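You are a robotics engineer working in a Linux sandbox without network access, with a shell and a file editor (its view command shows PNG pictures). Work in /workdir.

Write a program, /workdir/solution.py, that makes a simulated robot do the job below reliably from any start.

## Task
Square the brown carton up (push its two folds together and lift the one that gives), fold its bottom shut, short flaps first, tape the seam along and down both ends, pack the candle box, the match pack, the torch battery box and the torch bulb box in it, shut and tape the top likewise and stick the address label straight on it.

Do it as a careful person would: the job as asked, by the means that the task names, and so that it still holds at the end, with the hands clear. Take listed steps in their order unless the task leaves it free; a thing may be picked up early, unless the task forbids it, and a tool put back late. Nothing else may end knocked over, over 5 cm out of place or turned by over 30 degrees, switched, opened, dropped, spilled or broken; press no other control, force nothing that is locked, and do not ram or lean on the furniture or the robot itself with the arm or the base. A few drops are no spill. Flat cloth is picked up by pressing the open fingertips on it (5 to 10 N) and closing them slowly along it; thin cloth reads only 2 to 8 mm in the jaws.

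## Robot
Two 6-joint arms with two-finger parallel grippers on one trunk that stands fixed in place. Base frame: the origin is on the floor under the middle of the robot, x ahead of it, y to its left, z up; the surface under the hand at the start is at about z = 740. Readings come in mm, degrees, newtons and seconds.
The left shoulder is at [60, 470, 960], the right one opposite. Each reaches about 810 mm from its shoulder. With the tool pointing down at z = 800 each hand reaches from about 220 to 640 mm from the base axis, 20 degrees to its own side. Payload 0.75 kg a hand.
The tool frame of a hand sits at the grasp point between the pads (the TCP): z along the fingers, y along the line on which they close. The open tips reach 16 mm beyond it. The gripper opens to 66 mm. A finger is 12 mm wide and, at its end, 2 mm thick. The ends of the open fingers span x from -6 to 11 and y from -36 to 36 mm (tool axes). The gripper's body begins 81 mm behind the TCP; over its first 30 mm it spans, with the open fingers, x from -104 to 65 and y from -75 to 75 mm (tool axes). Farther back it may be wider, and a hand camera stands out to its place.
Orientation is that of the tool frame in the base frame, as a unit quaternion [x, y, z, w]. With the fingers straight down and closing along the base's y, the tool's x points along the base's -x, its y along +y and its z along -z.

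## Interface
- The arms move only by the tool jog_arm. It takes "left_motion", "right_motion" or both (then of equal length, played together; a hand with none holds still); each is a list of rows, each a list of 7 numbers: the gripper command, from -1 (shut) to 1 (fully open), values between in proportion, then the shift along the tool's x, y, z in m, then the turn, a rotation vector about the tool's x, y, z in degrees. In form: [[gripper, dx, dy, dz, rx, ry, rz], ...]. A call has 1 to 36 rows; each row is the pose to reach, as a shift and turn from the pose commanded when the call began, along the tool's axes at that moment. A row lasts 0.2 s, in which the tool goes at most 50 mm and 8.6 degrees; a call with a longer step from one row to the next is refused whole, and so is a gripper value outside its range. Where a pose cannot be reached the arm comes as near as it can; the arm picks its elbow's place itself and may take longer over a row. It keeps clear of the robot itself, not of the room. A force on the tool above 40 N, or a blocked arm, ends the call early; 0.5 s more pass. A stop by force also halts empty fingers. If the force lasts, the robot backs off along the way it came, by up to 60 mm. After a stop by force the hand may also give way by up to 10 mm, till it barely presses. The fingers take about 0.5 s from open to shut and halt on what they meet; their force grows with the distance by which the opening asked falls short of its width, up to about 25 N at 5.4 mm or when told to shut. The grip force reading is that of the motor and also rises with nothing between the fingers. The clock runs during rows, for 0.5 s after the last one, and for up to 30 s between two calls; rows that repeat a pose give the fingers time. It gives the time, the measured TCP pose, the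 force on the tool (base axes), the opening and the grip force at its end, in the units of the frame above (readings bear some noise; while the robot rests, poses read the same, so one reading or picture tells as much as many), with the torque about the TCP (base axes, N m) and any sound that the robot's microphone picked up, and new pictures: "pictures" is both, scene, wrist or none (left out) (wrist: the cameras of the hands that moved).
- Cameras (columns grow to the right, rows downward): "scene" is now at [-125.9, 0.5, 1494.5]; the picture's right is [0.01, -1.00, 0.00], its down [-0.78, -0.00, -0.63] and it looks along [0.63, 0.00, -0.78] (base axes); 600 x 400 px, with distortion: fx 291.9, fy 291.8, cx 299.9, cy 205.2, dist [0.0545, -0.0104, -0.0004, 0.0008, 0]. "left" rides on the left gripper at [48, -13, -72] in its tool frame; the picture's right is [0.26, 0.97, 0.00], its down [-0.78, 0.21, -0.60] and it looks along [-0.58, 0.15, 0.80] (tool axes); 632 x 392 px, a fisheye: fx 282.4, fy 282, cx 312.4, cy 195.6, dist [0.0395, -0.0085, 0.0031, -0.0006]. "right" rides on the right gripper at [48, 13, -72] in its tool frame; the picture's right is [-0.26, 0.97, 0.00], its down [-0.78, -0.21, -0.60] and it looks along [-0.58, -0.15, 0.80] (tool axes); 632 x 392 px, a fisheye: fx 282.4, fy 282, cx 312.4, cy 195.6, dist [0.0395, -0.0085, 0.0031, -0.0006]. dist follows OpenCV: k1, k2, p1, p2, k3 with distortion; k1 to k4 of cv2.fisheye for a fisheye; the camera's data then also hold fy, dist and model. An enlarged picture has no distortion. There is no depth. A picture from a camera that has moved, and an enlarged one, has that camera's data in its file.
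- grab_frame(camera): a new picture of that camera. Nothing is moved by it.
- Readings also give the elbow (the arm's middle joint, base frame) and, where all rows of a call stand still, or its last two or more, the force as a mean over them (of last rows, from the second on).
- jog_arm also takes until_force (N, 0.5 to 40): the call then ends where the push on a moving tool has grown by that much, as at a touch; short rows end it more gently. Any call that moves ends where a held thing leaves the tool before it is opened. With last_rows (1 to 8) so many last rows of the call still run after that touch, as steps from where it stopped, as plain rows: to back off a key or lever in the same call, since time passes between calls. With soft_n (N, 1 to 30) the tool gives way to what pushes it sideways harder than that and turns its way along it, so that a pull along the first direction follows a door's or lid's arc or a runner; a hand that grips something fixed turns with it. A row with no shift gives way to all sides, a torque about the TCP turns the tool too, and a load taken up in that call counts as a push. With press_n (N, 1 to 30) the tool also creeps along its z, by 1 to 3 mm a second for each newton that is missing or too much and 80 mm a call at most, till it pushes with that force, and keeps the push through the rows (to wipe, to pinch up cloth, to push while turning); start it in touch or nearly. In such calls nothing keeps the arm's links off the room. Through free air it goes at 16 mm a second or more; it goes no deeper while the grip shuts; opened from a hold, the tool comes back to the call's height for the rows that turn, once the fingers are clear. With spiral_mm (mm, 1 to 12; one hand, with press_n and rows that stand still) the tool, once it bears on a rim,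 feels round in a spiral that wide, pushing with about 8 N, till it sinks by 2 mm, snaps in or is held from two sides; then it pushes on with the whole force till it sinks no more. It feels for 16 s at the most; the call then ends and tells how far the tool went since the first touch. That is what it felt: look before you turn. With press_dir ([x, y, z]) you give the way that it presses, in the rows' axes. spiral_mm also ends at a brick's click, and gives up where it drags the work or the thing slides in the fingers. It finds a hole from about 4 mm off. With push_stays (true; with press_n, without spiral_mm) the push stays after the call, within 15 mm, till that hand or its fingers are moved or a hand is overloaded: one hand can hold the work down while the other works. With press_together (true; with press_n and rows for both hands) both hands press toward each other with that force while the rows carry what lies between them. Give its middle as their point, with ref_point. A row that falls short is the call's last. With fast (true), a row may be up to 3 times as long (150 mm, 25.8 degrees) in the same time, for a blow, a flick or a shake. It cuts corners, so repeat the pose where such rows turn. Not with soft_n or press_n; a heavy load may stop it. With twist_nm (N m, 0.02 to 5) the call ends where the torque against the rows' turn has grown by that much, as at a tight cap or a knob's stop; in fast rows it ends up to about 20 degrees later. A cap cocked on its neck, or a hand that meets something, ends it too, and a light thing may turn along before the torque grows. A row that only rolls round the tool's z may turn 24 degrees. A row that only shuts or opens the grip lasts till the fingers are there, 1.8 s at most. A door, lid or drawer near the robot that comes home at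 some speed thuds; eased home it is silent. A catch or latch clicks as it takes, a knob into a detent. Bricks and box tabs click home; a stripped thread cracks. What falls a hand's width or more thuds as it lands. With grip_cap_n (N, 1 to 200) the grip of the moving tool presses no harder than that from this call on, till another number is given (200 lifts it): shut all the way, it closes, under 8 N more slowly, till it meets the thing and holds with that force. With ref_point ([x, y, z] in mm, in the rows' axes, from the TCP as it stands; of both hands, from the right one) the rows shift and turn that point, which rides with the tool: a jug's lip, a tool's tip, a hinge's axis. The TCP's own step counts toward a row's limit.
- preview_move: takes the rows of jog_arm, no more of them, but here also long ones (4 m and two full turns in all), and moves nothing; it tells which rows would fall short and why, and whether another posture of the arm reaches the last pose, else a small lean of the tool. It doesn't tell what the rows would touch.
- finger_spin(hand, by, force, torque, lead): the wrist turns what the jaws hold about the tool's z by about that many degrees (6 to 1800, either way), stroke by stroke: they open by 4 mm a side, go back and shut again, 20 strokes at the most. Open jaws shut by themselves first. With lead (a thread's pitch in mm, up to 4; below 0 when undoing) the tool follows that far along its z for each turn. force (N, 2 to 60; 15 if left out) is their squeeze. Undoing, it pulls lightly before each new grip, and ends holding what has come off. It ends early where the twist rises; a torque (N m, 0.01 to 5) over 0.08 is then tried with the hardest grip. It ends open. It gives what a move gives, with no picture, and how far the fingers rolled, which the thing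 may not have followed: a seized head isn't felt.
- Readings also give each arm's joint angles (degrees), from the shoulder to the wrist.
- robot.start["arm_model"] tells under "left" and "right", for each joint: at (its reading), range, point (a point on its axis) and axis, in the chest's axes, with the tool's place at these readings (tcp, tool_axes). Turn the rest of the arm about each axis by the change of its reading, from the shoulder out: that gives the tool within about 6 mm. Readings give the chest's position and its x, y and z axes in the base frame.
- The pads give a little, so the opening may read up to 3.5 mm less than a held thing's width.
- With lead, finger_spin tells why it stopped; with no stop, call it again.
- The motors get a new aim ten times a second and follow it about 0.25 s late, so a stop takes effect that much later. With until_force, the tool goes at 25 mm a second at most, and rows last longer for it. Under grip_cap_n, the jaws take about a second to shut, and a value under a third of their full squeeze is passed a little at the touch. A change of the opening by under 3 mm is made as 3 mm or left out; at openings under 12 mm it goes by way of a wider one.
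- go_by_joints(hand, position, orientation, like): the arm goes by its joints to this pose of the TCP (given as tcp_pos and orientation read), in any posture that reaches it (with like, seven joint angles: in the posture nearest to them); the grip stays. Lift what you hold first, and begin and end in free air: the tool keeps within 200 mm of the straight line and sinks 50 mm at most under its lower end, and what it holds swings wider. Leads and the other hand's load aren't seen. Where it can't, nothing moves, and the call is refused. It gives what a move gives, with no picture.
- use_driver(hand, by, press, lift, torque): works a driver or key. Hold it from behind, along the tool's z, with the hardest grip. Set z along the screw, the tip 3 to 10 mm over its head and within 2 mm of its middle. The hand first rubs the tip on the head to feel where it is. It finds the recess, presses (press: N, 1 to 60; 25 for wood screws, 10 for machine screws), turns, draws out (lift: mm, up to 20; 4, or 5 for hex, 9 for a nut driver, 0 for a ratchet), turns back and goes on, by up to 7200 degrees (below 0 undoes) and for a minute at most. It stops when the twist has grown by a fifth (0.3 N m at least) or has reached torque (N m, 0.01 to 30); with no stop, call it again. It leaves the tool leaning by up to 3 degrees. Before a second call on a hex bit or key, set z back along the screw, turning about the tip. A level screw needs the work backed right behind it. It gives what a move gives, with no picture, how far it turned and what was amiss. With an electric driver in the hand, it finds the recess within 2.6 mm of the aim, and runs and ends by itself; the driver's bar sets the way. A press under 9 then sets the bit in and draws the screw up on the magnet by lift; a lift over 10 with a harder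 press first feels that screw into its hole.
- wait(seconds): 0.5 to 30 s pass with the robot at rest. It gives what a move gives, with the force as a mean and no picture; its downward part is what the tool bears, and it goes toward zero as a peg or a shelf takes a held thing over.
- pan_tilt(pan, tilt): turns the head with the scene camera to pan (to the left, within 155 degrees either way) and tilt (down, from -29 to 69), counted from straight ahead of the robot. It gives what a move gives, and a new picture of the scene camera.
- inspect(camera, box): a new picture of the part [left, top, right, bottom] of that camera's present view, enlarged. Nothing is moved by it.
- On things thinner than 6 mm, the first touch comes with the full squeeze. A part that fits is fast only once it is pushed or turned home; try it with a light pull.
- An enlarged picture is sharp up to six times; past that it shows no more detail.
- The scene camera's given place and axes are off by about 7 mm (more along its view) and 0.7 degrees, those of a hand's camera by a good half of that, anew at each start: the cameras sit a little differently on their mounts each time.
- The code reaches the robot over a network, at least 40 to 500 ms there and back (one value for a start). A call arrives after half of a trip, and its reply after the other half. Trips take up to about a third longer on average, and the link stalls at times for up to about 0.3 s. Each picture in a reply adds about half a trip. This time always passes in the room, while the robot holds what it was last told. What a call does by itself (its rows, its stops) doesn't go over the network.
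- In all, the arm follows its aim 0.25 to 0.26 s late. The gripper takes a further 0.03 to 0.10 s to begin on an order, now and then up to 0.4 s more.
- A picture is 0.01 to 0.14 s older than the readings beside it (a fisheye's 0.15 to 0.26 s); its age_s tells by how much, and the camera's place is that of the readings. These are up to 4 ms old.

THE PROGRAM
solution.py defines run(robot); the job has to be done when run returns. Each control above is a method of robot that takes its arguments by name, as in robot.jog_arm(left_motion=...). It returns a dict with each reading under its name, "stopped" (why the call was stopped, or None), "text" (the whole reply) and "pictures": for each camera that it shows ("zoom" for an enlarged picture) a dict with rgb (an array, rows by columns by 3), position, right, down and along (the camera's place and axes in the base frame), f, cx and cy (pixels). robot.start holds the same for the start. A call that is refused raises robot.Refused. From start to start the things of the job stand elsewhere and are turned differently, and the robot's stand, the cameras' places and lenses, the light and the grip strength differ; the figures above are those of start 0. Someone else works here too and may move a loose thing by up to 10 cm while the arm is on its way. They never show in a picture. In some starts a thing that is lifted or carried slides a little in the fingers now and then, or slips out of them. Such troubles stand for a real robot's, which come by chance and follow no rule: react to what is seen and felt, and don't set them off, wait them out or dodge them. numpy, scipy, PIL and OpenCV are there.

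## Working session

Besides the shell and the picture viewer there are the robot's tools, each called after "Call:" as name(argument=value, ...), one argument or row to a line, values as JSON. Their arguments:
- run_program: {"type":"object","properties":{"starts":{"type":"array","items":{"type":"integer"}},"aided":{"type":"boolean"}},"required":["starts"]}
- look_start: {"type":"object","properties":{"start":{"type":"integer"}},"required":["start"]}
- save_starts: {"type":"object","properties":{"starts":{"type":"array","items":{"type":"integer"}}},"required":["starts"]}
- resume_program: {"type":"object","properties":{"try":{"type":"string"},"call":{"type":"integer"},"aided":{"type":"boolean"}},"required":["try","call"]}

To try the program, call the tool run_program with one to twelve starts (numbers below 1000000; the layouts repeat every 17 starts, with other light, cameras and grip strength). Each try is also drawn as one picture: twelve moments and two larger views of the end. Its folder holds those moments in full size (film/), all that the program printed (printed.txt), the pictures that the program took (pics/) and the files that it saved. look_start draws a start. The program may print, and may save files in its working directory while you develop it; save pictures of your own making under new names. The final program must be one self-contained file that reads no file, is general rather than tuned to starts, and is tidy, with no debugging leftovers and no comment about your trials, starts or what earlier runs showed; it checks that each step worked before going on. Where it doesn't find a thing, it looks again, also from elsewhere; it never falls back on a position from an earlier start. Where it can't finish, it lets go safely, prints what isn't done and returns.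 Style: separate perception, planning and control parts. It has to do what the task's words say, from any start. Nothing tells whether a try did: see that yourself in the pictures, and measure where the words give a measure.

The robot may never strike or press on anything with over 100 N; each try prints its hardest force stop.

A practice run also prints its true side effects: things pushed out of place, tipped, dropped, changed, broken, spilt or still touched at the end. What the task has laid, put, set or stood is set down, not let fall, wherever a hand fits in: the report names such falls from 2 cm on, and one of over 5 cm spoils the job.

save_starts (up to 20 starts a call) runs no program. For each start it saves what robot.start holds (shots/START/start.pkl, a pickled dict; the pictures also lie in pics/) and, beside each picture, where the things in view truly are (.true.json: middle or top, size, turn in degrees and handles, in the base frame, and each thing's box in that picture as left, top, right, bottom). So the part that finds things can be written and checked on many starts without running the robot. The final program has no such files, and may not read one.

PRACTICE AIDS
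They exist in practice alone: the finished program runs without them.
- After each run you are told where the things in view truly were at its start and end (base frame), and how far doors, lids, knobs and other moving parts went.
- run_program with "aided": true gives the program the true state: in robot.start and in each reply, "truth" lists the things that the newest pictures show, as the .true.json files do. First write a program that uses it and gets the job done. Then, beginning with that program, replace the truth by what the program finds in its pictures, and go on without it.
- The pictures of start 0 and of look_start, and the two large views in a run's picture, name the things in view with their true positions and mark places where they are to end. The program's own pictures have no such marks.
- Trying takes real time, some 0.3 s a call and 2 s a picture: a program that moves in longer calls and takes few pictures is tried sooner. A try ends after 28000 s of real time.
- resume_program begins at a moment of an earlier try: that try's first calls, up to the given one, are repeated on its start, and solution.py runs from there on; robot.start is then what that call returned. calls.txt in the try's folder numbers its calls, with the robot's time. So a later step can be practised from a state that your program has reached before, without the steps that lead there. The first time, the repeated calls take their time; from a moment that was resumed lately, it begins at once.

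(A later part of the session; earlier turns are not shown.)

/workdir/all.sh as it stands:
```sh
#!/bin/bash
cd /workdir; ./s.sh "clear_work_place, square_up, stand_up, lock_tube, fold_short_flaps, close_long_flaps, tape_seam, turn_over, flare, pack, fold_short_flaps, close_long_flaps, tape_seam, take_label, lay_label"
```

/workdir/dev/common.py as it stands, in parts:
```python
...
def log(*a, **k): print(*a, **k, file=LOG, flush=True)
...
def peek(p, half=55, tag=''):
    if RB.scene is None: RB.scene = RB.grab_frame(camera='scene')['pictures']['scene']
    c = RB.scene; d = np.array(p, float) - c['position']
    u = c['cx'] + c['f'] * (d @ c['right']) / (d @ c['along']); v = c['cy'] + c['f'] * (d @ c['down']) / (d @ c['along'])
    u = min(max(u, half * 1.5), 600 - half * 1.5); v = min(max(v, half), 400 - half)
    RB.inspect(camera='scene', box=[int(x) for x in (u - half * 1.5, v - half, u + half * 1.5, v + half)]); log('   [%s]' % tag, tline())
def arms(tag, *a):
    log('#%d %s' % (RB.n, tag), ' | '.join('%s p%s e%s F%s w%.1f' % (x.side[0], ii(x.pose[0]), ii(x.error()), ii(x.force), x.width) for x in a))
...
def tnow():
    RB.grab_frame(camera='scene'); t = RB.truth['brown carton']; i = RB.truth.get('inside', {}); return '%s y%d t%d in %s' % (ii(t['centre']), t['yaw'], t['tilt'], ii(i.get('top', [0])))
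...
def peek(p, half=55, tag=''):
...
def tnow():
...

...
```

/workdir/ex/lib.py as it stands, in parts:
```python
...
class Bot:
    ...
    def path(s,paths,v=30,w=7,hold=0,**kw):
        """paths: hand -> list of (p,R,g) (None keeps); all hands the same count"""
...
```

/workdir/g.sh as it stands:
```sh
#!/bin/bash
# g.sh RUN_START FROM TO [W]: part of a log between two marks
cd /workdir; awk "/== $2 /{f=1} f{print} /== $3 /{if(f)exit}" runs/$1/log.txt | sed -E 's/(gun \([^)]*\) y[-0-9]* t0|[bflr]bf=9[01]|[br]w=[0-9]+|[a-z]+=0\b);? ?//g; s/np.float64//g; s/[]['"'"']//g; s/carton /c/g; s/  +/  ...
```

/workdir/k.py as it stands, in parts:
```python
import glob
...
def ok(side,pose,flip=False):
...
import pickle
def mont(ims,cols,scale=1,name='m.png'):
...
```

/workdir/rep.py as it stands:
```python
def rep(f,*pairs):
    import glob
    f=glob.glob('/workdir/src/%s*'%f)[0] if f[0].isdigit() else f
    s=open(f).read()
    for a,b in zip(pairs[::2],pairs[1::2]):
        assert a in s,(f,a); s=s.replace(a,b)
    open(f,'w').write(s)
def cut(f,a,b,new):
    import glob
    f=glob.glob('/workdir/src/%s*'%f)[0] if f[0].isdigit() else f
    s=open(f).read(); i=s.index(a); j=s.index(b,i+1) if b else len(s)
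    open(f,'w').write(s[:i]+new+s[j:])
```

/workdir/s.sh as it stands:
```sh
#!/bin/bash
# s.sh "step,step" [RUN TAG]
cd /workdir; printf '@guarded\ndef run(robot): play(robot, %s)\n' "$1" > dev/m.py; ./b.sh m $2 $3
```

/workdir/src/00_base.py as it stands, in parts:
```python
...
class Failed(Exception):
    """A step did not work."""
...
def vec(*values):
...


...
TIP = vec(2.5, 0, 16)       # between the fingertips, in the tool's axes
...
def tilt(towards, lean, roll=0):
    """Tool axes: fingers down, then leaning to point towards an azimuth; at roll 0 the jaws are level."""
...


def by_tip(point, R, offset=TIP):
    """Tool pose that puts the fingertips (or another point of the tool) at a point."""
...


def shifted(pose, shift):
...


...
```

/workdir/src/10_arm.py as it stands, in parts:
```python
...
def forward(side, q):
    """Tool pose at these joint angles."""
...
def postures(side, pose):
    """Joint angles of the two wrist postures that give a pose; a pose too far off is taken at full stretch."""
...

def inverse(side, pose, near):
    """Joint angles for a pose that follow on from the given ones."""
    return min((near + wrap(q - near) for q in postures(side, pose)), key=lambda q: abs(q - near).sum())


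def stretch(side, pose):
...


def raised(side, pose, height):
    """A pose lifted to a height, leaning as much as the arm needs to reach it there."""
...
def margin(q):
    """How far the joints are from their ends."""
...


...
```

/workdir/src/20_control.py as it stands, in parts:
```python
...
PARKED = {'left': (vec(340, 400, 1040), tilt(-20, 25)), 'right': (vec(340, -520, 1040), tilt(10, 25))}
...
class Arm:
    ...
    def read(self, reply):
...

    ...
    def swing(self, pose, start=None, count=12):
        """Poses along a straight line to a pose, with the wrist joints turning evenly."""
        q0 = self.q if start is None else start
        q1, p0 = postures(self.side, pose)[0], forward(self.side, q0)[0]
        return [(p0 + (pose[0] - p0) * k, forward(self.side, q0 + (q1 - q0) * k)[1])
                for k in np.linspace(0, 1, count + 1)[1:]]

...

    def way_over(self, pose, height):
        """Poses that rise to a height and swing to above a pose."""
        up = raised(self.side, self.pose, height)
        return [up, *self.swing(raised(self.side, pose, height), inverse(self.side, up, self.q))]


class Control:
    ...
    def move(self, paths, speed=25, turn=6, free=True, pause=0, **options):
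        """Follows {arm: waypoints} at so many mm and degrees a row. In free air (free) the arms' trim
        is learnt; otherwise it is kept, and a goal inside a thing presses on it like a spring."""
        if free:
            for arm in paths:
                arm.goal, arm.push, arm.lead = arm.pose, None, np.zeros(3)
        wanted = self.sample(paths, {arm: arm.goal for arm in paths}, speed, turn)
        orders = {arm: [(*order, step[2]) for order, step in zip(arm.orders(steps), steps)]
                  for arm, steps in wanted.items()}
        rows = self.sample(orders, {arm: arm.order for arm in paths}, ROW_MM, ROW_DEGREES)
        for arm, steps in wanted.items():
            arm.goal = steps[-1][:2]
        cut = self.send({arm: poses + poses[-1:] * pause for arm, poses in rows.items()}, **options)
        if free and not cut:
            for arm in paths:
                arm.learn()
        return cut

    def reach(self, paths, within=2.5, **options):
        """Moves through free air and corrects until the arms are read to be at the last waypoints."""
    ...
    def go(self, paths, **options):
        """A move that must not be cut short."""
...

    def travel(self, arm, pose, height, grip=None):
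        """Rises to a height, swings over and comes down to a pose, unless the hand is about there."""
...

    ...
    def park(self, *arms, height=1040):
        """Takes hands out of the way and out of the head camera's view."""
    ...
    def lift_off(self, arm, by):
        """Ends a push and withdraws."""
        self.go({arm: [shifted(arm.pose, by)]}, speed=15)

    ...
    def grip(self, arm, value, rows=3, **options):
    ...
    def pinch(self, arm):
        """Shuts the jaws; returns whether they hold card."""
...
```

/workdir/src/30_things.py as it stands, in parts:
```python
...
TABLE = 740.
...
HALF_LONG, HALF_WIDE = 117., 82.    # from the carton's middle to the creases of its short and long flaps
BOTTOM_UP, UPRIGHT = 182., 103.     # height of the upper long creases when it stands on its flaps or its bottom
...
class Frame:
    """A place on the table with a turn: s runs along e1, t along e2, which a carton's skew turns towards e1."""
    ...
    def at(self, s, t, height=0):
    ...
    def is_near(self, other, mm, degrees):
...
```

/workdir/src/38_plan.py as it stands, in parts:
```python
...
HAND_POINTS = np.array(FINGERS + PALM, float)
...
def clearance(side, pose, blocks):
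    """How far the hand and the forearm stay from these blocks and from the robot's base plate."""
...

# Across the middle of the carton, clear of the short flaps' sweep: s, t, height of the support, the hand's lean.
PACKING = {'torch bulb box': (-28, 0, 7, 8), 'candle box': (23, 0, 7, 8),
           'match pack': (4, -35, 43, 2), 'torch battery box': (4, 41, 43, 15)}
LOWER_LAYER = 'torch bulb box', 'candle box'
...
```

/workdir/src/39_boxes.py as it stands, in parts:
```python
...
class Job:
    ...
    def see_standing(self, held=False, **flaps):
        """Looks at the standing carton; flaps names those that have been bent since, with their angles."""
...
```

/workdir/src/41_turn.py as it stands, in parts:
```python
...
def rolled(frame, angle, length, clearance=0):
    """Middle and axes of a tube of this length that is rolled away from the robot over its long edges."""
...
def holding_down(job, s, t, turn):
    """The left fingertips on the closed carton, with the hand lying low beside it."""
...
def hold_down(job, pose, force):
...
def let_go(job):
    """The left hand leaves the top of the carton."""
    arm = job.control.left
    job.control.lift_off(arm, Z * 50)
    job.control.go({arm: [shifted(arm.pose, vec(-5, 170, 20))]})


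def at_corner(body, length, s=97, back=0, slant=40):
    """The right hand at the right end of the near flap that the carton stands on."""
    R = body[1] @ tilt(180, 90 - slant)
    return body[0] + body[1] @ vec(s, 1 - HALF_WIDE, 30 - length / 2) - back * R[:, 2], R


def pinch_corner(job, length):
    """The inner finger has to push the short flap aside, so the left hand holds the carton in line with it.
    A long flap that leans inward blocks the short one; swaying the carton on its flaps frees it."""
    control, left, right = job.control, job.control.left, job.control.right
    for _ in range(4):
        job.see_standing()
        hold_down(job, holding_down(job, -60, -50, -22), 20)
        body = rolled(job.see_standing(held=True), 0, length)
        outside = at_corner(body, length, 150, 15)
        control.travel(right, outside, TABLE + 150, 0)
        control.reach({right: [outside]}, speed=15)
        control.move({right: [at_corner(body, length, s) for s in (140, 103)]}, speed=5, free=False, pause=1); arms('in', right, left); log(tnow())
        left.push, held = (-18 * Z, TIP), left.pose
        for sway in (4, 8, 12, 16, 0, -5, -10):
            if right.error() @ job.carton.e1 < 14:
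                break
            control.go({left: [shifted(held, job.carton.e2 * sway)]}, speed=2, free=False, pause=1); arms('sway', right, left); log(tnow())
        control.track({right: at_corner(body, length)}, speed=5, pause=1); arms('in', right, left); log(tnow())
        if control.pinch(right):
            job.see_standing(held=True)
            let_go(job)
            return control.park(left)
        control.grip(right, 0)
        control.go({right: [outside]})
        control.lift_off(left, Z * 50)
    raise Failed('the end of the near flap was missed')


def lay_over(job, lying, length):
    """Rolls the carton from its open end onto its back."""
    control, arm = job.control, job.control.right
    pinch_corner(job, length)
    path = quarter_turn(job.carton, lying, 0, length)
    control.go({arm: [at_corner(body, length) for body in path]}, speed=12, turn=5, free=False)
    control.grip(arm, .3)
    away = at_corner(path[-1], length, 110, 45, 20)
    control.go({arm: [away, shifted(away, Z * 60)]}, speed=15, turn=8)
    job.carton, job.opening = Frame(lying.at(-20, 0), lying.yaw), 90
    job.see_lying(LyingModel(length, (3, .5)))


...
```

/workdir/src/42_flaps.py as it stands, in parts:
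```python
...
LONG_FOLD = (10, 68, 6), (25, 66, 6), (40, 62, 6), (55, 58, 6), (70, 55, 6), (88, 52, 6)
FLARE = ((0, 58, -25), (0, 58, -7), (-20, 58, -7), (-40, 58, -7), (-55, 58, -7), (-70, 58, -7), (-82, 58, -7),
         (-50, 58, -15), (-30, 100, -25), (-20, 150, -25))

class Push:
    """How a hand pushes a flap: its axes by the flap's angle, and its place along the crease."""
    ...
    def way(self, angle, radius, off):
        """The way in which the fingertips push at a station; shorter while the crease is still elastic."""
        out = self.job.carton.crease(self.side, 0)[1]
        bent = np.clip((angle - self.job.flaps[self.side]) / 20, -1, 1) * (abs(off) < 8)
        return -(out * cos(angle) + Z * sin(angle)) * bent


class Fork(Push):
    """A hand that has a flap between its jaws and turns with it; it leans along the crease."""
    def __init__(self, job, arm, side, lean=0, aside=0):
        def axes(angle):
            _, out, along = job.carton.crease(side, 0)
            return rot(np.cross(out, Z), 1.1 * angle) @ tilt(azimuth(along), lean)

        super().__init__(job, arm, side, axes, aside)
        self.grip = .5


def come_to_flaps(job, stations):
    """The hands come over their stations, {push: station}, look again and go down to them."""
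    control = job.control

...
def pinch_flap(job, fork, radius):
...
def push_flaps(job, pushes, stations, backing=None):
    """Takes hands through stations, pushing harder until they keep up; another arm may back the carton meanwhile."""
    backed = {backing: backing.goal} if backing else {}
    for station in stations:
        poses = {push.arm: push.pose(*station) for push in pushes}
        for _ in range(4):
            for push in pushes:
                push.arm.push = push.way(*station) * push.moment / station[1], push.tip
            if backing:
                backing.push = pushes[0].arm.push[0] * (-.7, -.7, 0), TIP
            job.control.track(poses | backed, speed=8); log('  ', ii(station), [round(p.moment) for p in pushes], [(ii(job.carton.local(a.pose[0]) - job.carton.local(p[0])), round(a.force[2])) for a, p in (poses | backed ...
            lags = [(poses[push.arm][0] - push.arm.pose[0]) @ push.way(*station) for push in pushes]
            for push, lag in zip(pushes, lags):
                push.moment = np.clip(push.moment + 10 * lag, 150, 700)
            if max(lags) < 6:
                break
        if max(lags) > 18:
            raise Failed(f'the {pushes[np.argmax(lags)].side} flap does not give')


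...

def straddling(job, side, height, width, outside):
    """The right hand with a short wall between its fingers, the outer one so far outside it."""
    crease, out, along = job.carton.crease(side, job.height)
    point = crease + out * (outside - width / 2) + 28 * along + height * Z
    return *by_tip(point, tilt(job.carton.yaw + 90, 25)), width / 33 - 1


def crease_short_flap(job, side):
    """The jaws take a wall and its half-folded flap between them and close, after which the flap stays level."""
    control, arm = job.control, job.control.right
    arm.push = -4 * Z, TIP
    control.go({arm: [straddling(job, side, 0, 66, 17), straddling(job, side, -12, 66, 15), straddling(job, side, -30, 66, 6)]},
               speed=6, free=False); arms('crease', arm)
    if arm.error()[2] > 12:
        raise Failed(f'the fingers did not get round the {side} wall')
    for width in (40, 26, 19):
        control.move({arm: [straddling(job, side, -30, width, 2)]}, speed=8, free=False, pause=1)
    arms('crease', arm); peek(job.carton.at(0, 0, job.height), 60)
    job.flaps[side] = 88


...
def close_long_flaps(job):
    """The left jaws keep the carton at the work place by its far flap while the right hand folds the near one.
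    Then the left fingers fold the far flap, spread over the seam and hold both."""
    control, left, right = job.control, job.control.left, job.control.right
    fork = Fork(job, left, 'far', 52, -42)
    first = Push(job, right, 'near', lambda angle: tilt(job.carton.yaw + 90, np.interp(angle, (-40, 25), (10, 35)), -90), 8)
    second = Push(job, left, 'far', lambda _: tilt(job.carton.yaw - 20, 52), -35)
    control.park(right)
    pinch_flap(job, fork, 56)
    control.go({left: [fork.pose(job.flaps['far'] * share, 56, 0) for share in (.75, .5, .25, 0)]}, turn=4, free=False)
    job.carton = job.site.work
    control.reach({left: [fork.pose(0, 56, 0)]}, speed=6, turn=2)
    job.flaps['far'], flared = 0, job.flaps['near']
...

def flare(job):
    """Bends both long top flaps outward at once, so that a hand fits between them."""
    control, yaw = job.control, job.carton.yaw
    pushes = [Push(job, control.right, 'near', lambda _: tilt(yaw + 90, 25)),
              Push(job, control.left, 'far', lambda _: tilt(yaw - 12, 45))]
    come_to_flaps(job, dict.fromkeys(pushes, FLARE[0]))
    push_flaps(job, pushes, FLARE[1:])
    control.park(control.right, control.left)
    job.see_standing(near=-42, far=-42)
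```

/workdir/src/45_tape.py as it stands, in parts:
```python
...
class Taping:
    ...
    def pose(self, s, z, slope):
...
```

```bash
cd /workdir && grep -E "^\s+#[0-9]+ \[\]" runs/100_start7/log.txt | cut -c1-12 | tr '\n' ' '; grep -E "^\s+#[0-9]+ \[\]" runs/100_start2/log.txt | cut -c1-12| tr '\n' ' '; python3 - <<'E'
import cv2,re
exec(open('k.py').read())
ims=[]
for r,lo,hi in (('7',487,636),('2',460,585)):
    ns=[int(m) for m in re.findall(r'#(\d+) \[\]',open(f'runs/100_start{r}/log.txt').read()) if lo<int(m)<=hi]
    ims+=[cv2.imread(f'runs/100_start{r}/s{n:04d}.jpg')[90:330,170:430,::-1] for n in ns]
mont(ims,4,1.2)
E
```

```text
   #144 [] b    #146 [] b    #151 [] b    #153 [] b    #198 [] b    #235 [] b    #348 [] b    #354 [] b    #377 [] b    #401 [] b    #525 [] b    #564 [] b    #600 [] b    #636 [] b    #660 [] b    #695 [] b    #124 [] b    #126 [] b    #131 [] b    #133 [] b    #176 [] b    #212 [] b    #326 [] b    #332 [] b    #353 [] b    #375 [] b    #477 [] b    #513 [] b    #546 [] b    #583 [] b    #607 [] b 
```

View /workdir/m.png

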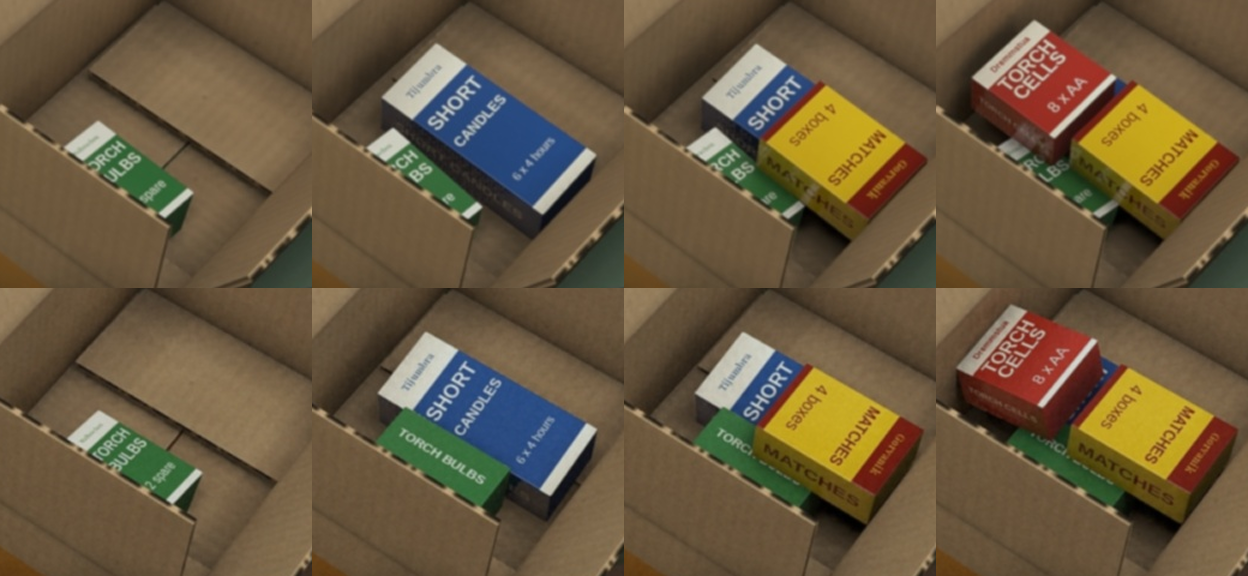

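```bash
cd /workdir
for s in 7 2 11; do ./g.sh 100_start$s fold_short_flaps close_long_flaps | grep -E "^ \(" | sed -E 's/c\([^)]*\) y[-0-9]* t[0-9]* //; s/lw=[0-9]*//; s/[lr]bf=[0-9]*//g' | cut -c1-70 | tr '\n' ' ' | sed 's/  */ /g; s/, /,/g'; echo; echo; done | cut -c1-1100; for s in 7 2 11; do ./g.sh 100_start$s close_long_flaps tape_seam | grep -vE "roll|press|lean" | cut -c1-110; done; sed -n 50,97p src/50_gun.py
```

```text
 (-8,68,6) 330 ((2,0,-4),-3),((1,1,-3),-4) (10,68,6) 329 ((0,1,-2),4),((-1,-2,-4),-7) bbf=2 fbf=10 (25,66,6) 321 ((-1,-1,0),6),((0,3,-4),-8) bbf=2 fbf=18 (40,62,6) 332 ((-1,0,0),1),((2,8,-2),-7) bbf=2 fbf=30 (55,58,6) 334 ((-2,2,3),9),((2,5,1),-4) fbf=49 (70,55,6) 346 ((-3,0,-2),8),((1,-2,1),-3) fbf=72 ftf=5 (88,52,6) 327 ((-2,-3,-1),9),((0,-5,-2),1) fbf=87 ftf=8 (-10,68,6) 330 ((5,14,-4),-2) ftf=11 (10,68,6) 257 ((-1,-4,-5),-4) bbf=9 ftf=11 (25,66,6) 235 ((2,6,0),-1) bbf=14 ftf=11 (40,62,6) 288 ((3,2,4),2) bbf=32 ftf=11 (55,58,6) 325 ((-2,-4,2),8) bbf=56 ftf=11 (70,55,6) 316 ((-6,-13,0),8) bbf=74 ftf=11 (88,52,6) 269 ((1,0,2),9) bbf=88 ftf=11 

 (-8,68,6) 330 ((0,-1,-4),-3),((1,6,-3),-7) (10,68,6) 325 ((1,2,0),5),((0,-1,-2),-6) fbf=9 (25,66,6) 315 ((1,-2,-1),6),((1,5,-1),-8) fbf=15 (40,62,6) 327 ((0,0,-2),2),((2,7,0),-6) bbf=2 fbf=27 (55,58,6) 316 ((-2,1,2),5),((2,4,1),-4) fbf=45 (70,55,6) 327 ((-2,1,0),11),((0,-2,3),0) fbf=69 ftf=4 (88,52,6) 321 ((-1,-1,-1),10),((-1,-4,1),2) fbf=88 ftf=7 (-10,68,6) 330 ((3,11,-2),-1) ftf=10 (10,68,6) 270 ((-1,-4,0),-2) bbf=8 ftf=10 (25,66,6) 249 ((0,3,3),1) bbf=15 ftf=10 (40,62,6) 289 ((2,0,4),5) bbf=34 ftf=11 (55,58,6) 316 ((-3,-6,-3),8) bbf=63 ftf=11 (70,55,6) 259 ((-4,-8,-2),8) bbf=73 ftf=11 (88,52,6) 215 ((2,5,2),9) bbf=87 ftf=11 

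 (-8,68,6) 330 ((2,-1,-2),-3),((2,4,-3),-7) (10,68,6) 327 ((2,0,0),4),((0,-2,-3),-6) fbf=9 (25,66,6) 325 ((0,-1,1),6),((2,5,-3),-5) fbf=15 (40,62,6) 336 ((0,1,0),2),((1,9,-4),-8) fbf=26 (55,58,6) 325 ((-3,-1,2),10),((0,1,1),-3) fbf=47 (70,55,6) 344 ((-4,-1,0),9),((-1,-4,3),-3) bbf=-2 fbf=67 ftf=3 (88,52,6) 347 ((-2,0,-1),9),((-1,-5,1),1) bbf=-3 fbf=85 ftf=5 (-10,68,6) 330 ((4,12,-1),0) ftf=11 (10,68,6) 254 ((-1,-7,0),-2) bbf=8 ftf=11 (25,66,6) 226 ((1,3,3),3) bbf=13 ftf=13 (40,62,6) 263 ((1,0,5),4) bbf=29 ftf=14 (55,58,6) 293 ((-2,-4,-3),8) bbf=51 ftf=14 (70,55,6) 248 ((-1,-1,-2),8) bbf=65 ftf=14 (88,52,6) 227 ((0,1,1),10) bbf=83 ftf=14 

== close_long_flaps @305
 #308 see tape gun (441,-628,-8) q0.78 0.03 | (442,-627,769) -6.0 t0
-36.2 15.1 141. 126.5 23.1 28.8
#314 gun r p(402,-640,767) e(1,1,1) F(-4,4,6) w21.8
#317 gun r p(554,-354,1147) e(-1,-3,4) F(-12,0,-10) w21.8
 -1.7 11.2 72.1 43.5 72.5 -51.4
 #318 see c(361,-189,-40,2,88,88,90,90,9) q0.98 0.02 | c(305,-248,871) y-40 t90; ftf=9; lw=87; gun (565,-356,1
 #322 see tape gun (-180,-4,50) q0.89 0.07 | (598,-381,1011) 125.0 t97
 #348 c(307,-245,871) y-40 t90; ftf=7; lw=87; gun (486,-295,1068) y136 t90; rbf=96
 #354 c(306,-246,871) y-40 t90; ftf=8; lw=87; gun (423,-235,1074) y128 t90; rbf=96
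gaps ((0.0), (1.0))
 #377 btf=5; c(310,-242,871) y-40 t90; lw=87; gun (294,-132,1074) y-52 t89; rbf=96
 #401 btf=5; c(310,-241,871) y-40 t90; lw=87; gun (173,-30,1097) y-42 t91; rbf=96; 
 #406 see c(364,-187,-40,2,88,88,90,90,2) q0.98 0.01 | btf=1; c(306,-246,871) y-40 t90; lw=87; gun (562,-358,1
gaps ((0.0), (1.0)) ((0.0), (1.0))
#411 laid r p(403,-640,769) e(3,1,2) F(-5,4,5) w21.8
 #414 see tape gun (446,-628,-8) q0.86 0.03 | (446,-628,769) -7.0 t0
== tape_seam @416
== close_long_flaps @283
 #286 see tape gun (550,-541,-6) q0.61 0.03 | (552,-543,769) -5.0 t0
-12.4 22.2 126.1 153. 11.1 22.5
#292 gun r p(513,-551,767) e(2,4,1) F(-6,0,5) w21.8
#295 gun r p(558,-357,1142) e(-1,-7,-2) F(-13,1,-10) w21.8
 -1.7 11.9 71.6 42.2 72.5 -49.6
 #296 see c(364,-188,-40,1,88,88,90,90,5) q0.86 0.03 | c(313,-251,871) y-40 t90; ftf=8; lbf=98; lw=89; gun (57
 #300 see tape gun (-182,-8,51) q0.80 0.10 | (600,-383,1004) 125.0 t98
 #326 c(315,-248,871) y-40 t90; ftf=5; lbf=98; lw=89; gun (494,-296,1067) y142 t90; rbf=98
 #332 c(315,-248,871) y-40 t90; ftf=5; lbf=98; lw=89; gun (432,-235,1074) y150 t90; rbf=98
gaps ((0.0), (1.0))
 #353 btf=8; c(318,-245,871) y-40 t90; lbf=97; lw=89; gun (310,-134,1081) y-46 t89; rbf=98; 
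 #375 btf=8; c(318,-245,871) y-40 t90; lbf=97; lw=89; gun (180,-26,1093) y-40 t89; rbf=98; 
 #380 see c(365,-188,-40,1,88,88,90,90,2) q0.98 0.01 | btf=2; c(313,-251,871) y-40 t90; lbf=97; lw=89; gun (57
gaps ((0.0), (1.0)) ((0.0), (1.0))
#385 laid r p(513,-552,767) e(5,3,4) F(-8,1,7) w21.8
 #388 see tape gun (560,-539,-7) q0.64 0.02 | (561,-541,769) -6.0 t0
== tape_seam @390
== close_long_flaps @305
 #307 see tape gun (455,-586,13) q0.70 0.04 | (464,-589,769) 12.0 t0
-36.4 18.4 134.4 95.1 30.5 43.4
#313 gun r p(423,-613,767) e(1,0,1) F(-5,1,4) w21.7
#316 gun r p(545,-364,1145) e(-3,-4,2) F(-12,0,-10) w21.7
 -2.7 8.8 75.5 42.8 71.7 -51.1
 #317 see c(357,-193,-42,1,88,88,90,90,10) q0.95 0.02 | c(309,-254,870) y-42 t89; ftf=12; lbf=94; lw=89; gun (
 #321 see tape gun (-184,-3,42) q0.88 0.09 | (593,-395,1012) 137.0 t91
 #345 c(308,-255,870) y-42 t89; ftf=13; lbf=94; lw=89; gun (488,-305,1068) y127 t91; rbf=95
 #351 c(308,-255,869) y-42 t89; ftf=13; lbf=94; lw=89; gun (426,-244,1075) y76 t91; rbf=96
gaps ((0.0), (1.0))
 #375 btf=7; c(315,-247,871) y-42 t90; lbf=94; lw=89; gun (299,-136,1072) y-51 t89; rbf=95; 
 #398 btf=8; c(317,-246,871) y-42 t90; lbf=94; lw=89; gun (179,-32,1101) y-40 t91; rbf=95; 
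 #403 see c(360,-192,-41,1,88,88,90,90,4) q0.98 0.01 | btf=2; c(311,-253,871) y-42 t90; lbf=94; lw=89; gun (56
gaps ((0.0), (1.0)) ((0.0), (1.0))
#408 laid r p(422,-612,768) e(4,1,0) F(-5,3,4) w21.7
 #411 see tape gun (454,-584,11) q0.71 0.04 | (465,-590,769) 12.0 t0
== tape_seam @412
            control.shift(arm, Z * 55, speed=10)
            if holds_gun(arm):
                control.move({arm: arm.by_joints(high, postures('right', Taping(job).hanging())[0])}, speed=20, turn=5); arms('gun', arm); log(arm.q)
            if holds_gun(arm):
                return
            control.park(arm)
            job.gun = job.see(GunModel(), job.gun, [control.left])
    raise Failed('the tape gun could not be picked up')


def lay_gun(job):
    """Lays the gun down where it was taken from, and slides it there if it has come down elsewhere."""
    control, arm, home = job.control, job.control.right, job.gun
    pose = gun_grasp(home, GunHold(*job.hold.values[:2]))
    low, high = over_gun(pose)
    control.move({arm: arm.by_joints(high, low)}, speed=20, turn=5)
    control.move({arm: [shifted(pose, Z * 2)]}, speed=5, free=False, pause=2); arms('laid', arm)
    release_gun(job)
    for _ in range(3):
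        job.gun = job.see(GunModel(), home, [control.left])
        if job.gun.is_near(home, 16, 13):
            break
        if grip_gun(job):
            control.move({arm: [shifted(gun_grasp(home, job.hold), Z * 2)]}, speed=5, turn=2, free=False, pause=2)
            release_gun(job)
    control.park(arm)


def tape_seam(job):
    """Begins with the left fingers holding both long flaps down; they make way once the tape holds them."""
    control, left, right = job.control, job.control.left, job.control.right
    take_gun(job)
    job.see_standing(held=True)
    taping = Taping(job)
    control.lean(left, 18)
    taping.up_right_wall(); peek(taping.top, 60)
    taping.along_top(-25, 6, 0); peek(taping.top, 60); log('gaps', job.tape_gaps('start'))
    control.lift_off(left, Z * 50 + taping.way * 20)
    beside = holding_down(job, 5, 54, -47)
    control.go({left: [(*pose, -1) for pose in left.swing(shifted(beside, vec(-5, 130, 50)))]})
    taping.along_top(40, 0, -5)
    hold_down(job, beside, 16)
    taping.along_top(100, -5, -10); peek(taping.top, 60)
    taping.down_left_wall(); peek(taping.top, 60)
    let_go(job)
    control.go({right: [taping.pose(100, 90, -20), taping.pose(-150, 110, 0), taping.hanging()]}, speed=15, turn=4)
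    job.see_standing(held=True); log('gaps', job.tape_gaps('top'), job.tape_gaps('left'))
    lay_gun(job)
```

```bash
cd /workdir && cat k.py && python3 - <<'E'
exec(open('k.py').read())
np.set_printoptions(precision=0,suppress=True)
class J: pass
for wx in (355,382):
  for lean,aside in ((52,-42),(52,-25),(45,-25),(40,-30)):
    j=J(); j.carton=Frame((wx,-190),-43); j.height=UPRIGHT
    f=Fork(j,None,'far',lean,aside)
    o=[]
    for a in (0,-25,-50,-75):
        p=f.pose(a,52,0); o.append('%s s%d z%d'%(postures('left',p)[0][3:],stretch('left',p),(p[0]+HAND_POINTS@p[1].T)[:,2].min()))
    print(wx,lean,aside,*o, 'top',round(stretch('left',f.pose(0,100,0))))
E
```

```text
import glob
for f in sorted(glob.glob('/workdir/src/*.py')): exec(open(f).read())
np.set_printoptions(precision=1, suppress=True, linewidth=200)
def ok(side,pose,flip=False):
    q=postures(side,pose)[flip]; d=np.linalg.norm(pose[0]-HAND*pose[1][:,2]-SHOULDER[side])
    return round(min(margin(q),(598-d))), q.round().astype(int)
import pickle
def mont(ims,cols,scale=1,name='m.png'):
    ims=[cv2.resize(np.ascontiguousarray(i if i.ndim==3 else np.dstack([i]*3)).astype(np.uint8),None,fx=scale,fy=scale,interpolation=cv2.INTER_AREA if scale<=1 else cv2.INTER_CUBIC) for i in ims]
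    h=max(i.shape[0] for i in ims); w=max(i.shape[1] for i in ims); W=np.zeros((h*((len(ims)+cols-1)//cols),w*cols,3),np.uint8)
    for k,i in enumerate(ims): W[k//cols*h:k//cols*h+i.shape[0],k%cols*w:k%cols*w+i.shape[1]]=i
    cv2.imwrite(name,W[...,::-1])
355 52 -42 [-54.  23.  67.] s502 z887 [ 89.   5. -59.] s472 z867 [126.  31. -79.] s458 z840 [135.  55. -69.] s463 z787 top 511
355 52 -25 [-49.  24.  61.] s517 z887 [ 64.   6. -34.] s488 z867 [122.  30. -74.] s475 z840 [133.  53. -67.] s480 z787 top 526
355 45 -25 [-30.  32.  42.] s536 z888 [37. 17. -7.] s505 z868 [101.  33. -56.] s491 z843 [121.  56. -58.] s497 z789 top 547
355 40 -30 [-22.  39.  35.] s547 z888 [32. 24. -3.] s515 z868 [ 90.  37. -46.] s499 z844 [114.  59. -53.] s506 z790 top 558
382 52 -42 [-48.  22.  59.] s513 z887 [ 71.   7. -42.] s487 z867 [119.  31. -72.] s476 z840 [131.  54. -65.] s482 z787 top 522
382 52 -25 [-43.  24.  53.] s529 z887 [ 56.   9. -27.] s504 z867 [114.  30. -67.] s493 z840 [129.  52. -62.] s499 z787 top 537
382 45 -25 [-26.  33.  36.] s548 z888 [36. 20. -8.] s521 z868 [ 95.  34. -49.] s510 z843 [117.  55. -53.] s517 z789 top 558
382 40 -30 [-19.  41.  30.] s558 z888 [32. 28. -4.] s531 z868 [ 85.  39. -41.] s519 z844 [110.  58. -48.] s526 z790 top 570
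```

```bash
cd /workdir && python3 - <<'E'
from rep import *
rep('10','''def inverse(side, pose, near):''','''def posture(side, pose):
    """The posture that leaves the forearm's roll room on both sides."""
    usual, flipped = postures(side, pose)
    return flipped if abs(usual[3]) > 110 and margin(flipped) > 30 else usual


def inverse(side, pose, near):''')
rep('20','''q1, p0 = postures(self.side, pose)[0], forward(self.side, q0)[0]''','''q1, p0 = posture(self.side, pose), forward(self.side, q0)[0]''',
'''    def way_over(self, pose, height):
        """Poses that rise to a height and swing to above a pose."""
        up = raised(self.side, self.pose, height)
''','''    def moved(self, by):
        """The present pose shifted. A nearly straight wrist would whirl to keep the tool's axes, so it is kept stiff."""
        if abs(self.q[4]) > 20:
            return shifted(self.pose, by)
        pose = lambda angles: forward(self.side, np.r_[angles, self.q[3:]])
        return pose(least_squares(lambda angles: pose(angles)[0] - self.pose[0] - by, self.q[:3]).x)

    def way_over(self, pose, height):
        """Poses that rise to a height and swing to above a pose."""
        up = raised(self.side, self.moved(Z * max(0, height - self.pose[0][2])), height)
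''',
'''        self.go({arm: [shifted(arm.pose, by)]}, speed=15)''','''        self.go({arm: [arm.moved(by)]}, speed=15)''',
'''        if free and not cut:
''','''        if cut and 'left the tool' in cut and not any(f'{arm.side} hand' in cut for arm in paths):
            arm, steps = next(iter(wanted.items()))     # only a flap has stirred in the idle hand
            done = np.argmin([np.linalg.norm(step[0] - arm.pose[0]) for step in steps])
            return self.move({arm: steps[done:] for arm, steps in wanted.items()}, speed, turn, free, pause, **options)
        if free and not cut:
''')
rep('38',"""{'torch bulb box': (-28, 0, 7, 8), 'candle box': (23, 0, 7, 8),
           'match pack': (4, -35, 43, 2), 'torch battery box': (4, 41, 43, 15)}""",
"""{'torch bulb box': (-32, 37, 7, 15), 'candle box': (26, -15, 7, 6),
           'match pack': (9, -35, 43, 2), 'torch battery box': (-10, 40, 43, 15)}""",
"# Across the middle of the carton, clear of the short flaps' sweep: s, t, height of the support, the hand's lean.",
"# Across the middle of the carton, clear of the short flaps' sweep and staggered so that no finger comes\n# between two boxes: s, t, height of the support, the hand's lean.")
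rep('41','''    job.control.go({arm: [shifted(arm.pose, vec(-5, 170, 20))]})''','''    job.control.go({arm: arm.swing(PARKED['left'])}, speed=35, turn=8)''',
'''            let_go(job)
            return control.park(left)''','''            return let_go(job)''',
'def at_corner(body, length, s=97,','def at_corner(body, length, s=108,',
'at_corner(path[-1], length, 110, 45, 20)','at_corner(path[-1], length, 121, 45, 20)')
cut('41','def pinch_corner','def lay_over','''def pinch_corner(job, length):
    """The inner finger has to push the short flap aside, so the left hand holds the carton in line with it."""
    control, left, right = job.control, job.control.left, job.control.right
    for _ in range(4):
        job.see_standing()
        hold_down(job, holding_down(job, -60, -50, -22), 20)
        body = rolled(job.see_standing(held=True), 0, length)
        outside = at_corner(body, length, 150, 15)
        control.travel(right, outside, TABLE + 150, 0)
        control.reach({right: [outside]}, speed=15)
        control.move({right: [at_corner(body, length, s) for s in (140, 103)]}, speed=5, free=False, pause=1); arms('in', right, left); log(tnow())
        if control.pinch(right):
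            job.see_standing(held=True)
            return let_go(job)
        control.grip(right, 0)
        control.go({right: [outside]})
        control.lift_off(left, Z * 50)
    raise Failed('the end of the near flap was missed')


''')
rep('42','''FLARE = ((0, 58, -25), (0, 58, -7), (-20, 58, -7), (-40, 58, -7), (-55, 58, -7), (-70, 58, -7), (-82, 58, -7),
         (-50, 58, -15), (-30, 100, -25), (-20, 150, -25))''','''FLARE = (0, 54, -7), (-18, 54, -7), (-36, 54, -7), (-52, 54, -7), (-66, 54, -7), (-78, 54, -7), (-42, 54, -15)''',
'''        bent = np.clip((angle - self.job.flaps[self.side]) / 20, -1, 1) * (abs(off) < 8)
''','''        bent = np.interp(angle - self.job.flaps[self.side], (-60, -10, 20), (-1, -.4, 1)) * (abs(off) < 8)
''',
'''        self.grip = .5

''','''        self.grip = .5

    def pose(self, angle, radius, off=0):
        return super().pose(angle, radius, 0)

''',
'''np.clip(push.moment + 10 * lag, 150, 700)''','''np.clip(push.moment + 8 * lag, 170, 520)''',
'''fork = Fork(job, left, 'far', 52, -42)''','''fork = Fork(job, left, 'far', 46, -46)''',
'''for width in (40, 26, 19):''','''for width in (40, 27, 21):''',
'''def straddling(''','''def tuck_lower_flap(job):
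    """Bends the lower right flap in between the long ones that the carton stands on, so that they cannot fold under."""
    control, left, right = job.control, job.control.left, job.control.right

    def hands(left_off, right_off):
        carton = job.carton
        return {right: [by_tip(carton.at(HALF_LONG + right_off, 0, 16), tilt(carton.yaw + 180, 52, -90))],
                left: [by_tip(carton.at(-HALF_LONG - left_off, 0, 130), tilt(carton.yaw, 52, 180))]}

    for _ in range(4):
        before = job.carton
        for arm, (pose,) in hands(40, 40).items():
            control.travel(arm, raised(arm.side, pose, job.travel_height), job.travel_height, -1)
        if job.see_standing(held=True).is_near(before, 15, 8):
            break
    control.reach(hands(40, 40))
    control.go(hands(2, 12), speed=8, free=False)
    right.push = -2.5 * job.carton.e1, TIP
    control.go(hands(2, -20), speed=5, free=False, pause=1); arms('tuck', left, right); log(tnow()); peek(job.carton.at(0, 0, 90), 70)
    control.go(hands(40, 40), speed=12)
    control.go({arm: [raised(arm.side, arm.pose, job.travel_height)] for arm in (right, left)}, speed=35)


def straddling(''')
cut('42','def flare',None,'''def flare(job):
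    """Bends both long top flaps outward at once, so that a hand fits between them."""
    control, left, right = job.control, job.control.left, job.control.right
    fork = Fork(job, left, 'far', 45, -25)
    push = Push(job, right, 'near', lambda _: tilt(job.carton.yaw + 90, 25), -22)
    control.park(right)
    pinch_flap(job, fork, 54)
    control.travel(right, push.pose(0, 54, -35), job.travel_height, -1)
    push_flaps(job, [push, fork], FLARE)
    control.grip(left, .3)
    control.go({right: [push.pose(-30, 100, -25), push.pose(-20, 150, -25)], left: [fork.pose(-40, 105), fork.pose(-10, 140)]}, speed=15)
    control.park(left)
    job.see_standing(near=-42, far=-42)


def align(job):
    """Brings the carton back to the work place by its right flap, and bends that flap upright again."""
    control, arm = job.control, job.control.right
    fork = Fork(job, arm, 'right')
    pinch_flap(job, fork, 51)
    job.carton = job.site.work
    control.go({arm: [fork.pose(angle, 51) for angle in (0, -14, -14, 0)]}, speed=8, turn=3, free=False)
    control.grip(arm, .3)
    control.go({arm: [fork.pose(0, 115)]})
    control.park(arm)
    job.see_standing(right=0)
''')
E
sed -i 's/lock_tube, fold/lock_tube, tuck_lower_flap, fold/; s/flare, pack/flare, align, pack/' all.sh; ./all.sh; python3 - <<'E'
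exec(open('/workdir/k.py').read())
for wx in (355,382):
  c=Frame((wx,-190),-43)
  for off in (40,2,-20):
    r=by_tip(c.at(HALF_LONG+off,0,16),tilt(c.yaw+180,52,-90)); l=by_tip(c.at(-HALF_LONG-max(off,2),0,130),tilt(c.yaw,52,180))
    print(ok('right',r),ok('right',raised('right',r,1052)),ok('left',l),round(clearance('left',l,[])),ok('left',raised('left',l,1052)))
E
```

```text
(10, array([  6,  60,  65,  37,  94, 128])) (9, array([  5,  34,  55,  46, 117, 152])) (39, array([ 83,  31,  98, -78,  31, -77])) 13 (53, array([  83,   17,   84,  -46,   45, -117]))
(15, array([  9,  55,  74,  38,  89, 127])) (10, array([  9,  31,  61,  45, 116, 153])) (35, array([ 80,  35,  89, -72,  30, -85])) 13 (47, array([  80,   23,   74,  -42,   45, -123]))
(17, array([ 11,  53,  79,  40,  86, 127])) (11, array([ 11,  29,  64,  45, 115, 153])) (35, array([ 80,  35,  89, -72,  30, -85])) 13 (47, array([  80,   23,   74,  -42,   45, -123]))
(5, array([  6,  65,  53,  37, 100, 132])) (10, array([  4,  39,  48,  48, 116, 155])) (39, array([ 79,  31,  97, -78,  28, -79])) 13 (52, array([  79,   18,   82,  -43,   43, -121]))
(10, array([  9,  60,  64,  38,  93, 130])) (9, array([  8,  37,  52,  47, 117, 156])) (34, array([ 77,  36,  88, -71,  27, -89])) 13 (46, array([  77,   24,   73,  -39,   44, -127]))
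(12, array([ 11,  58,  69,  39,  90, 130])) (9, array([ 10,  34,  55,  47, 117, 156])) (34, array([ 77,  36,  88, -71,  27, -89])) 13 (46, array([  77,   24,   73,  -39,   44, -127]))
```

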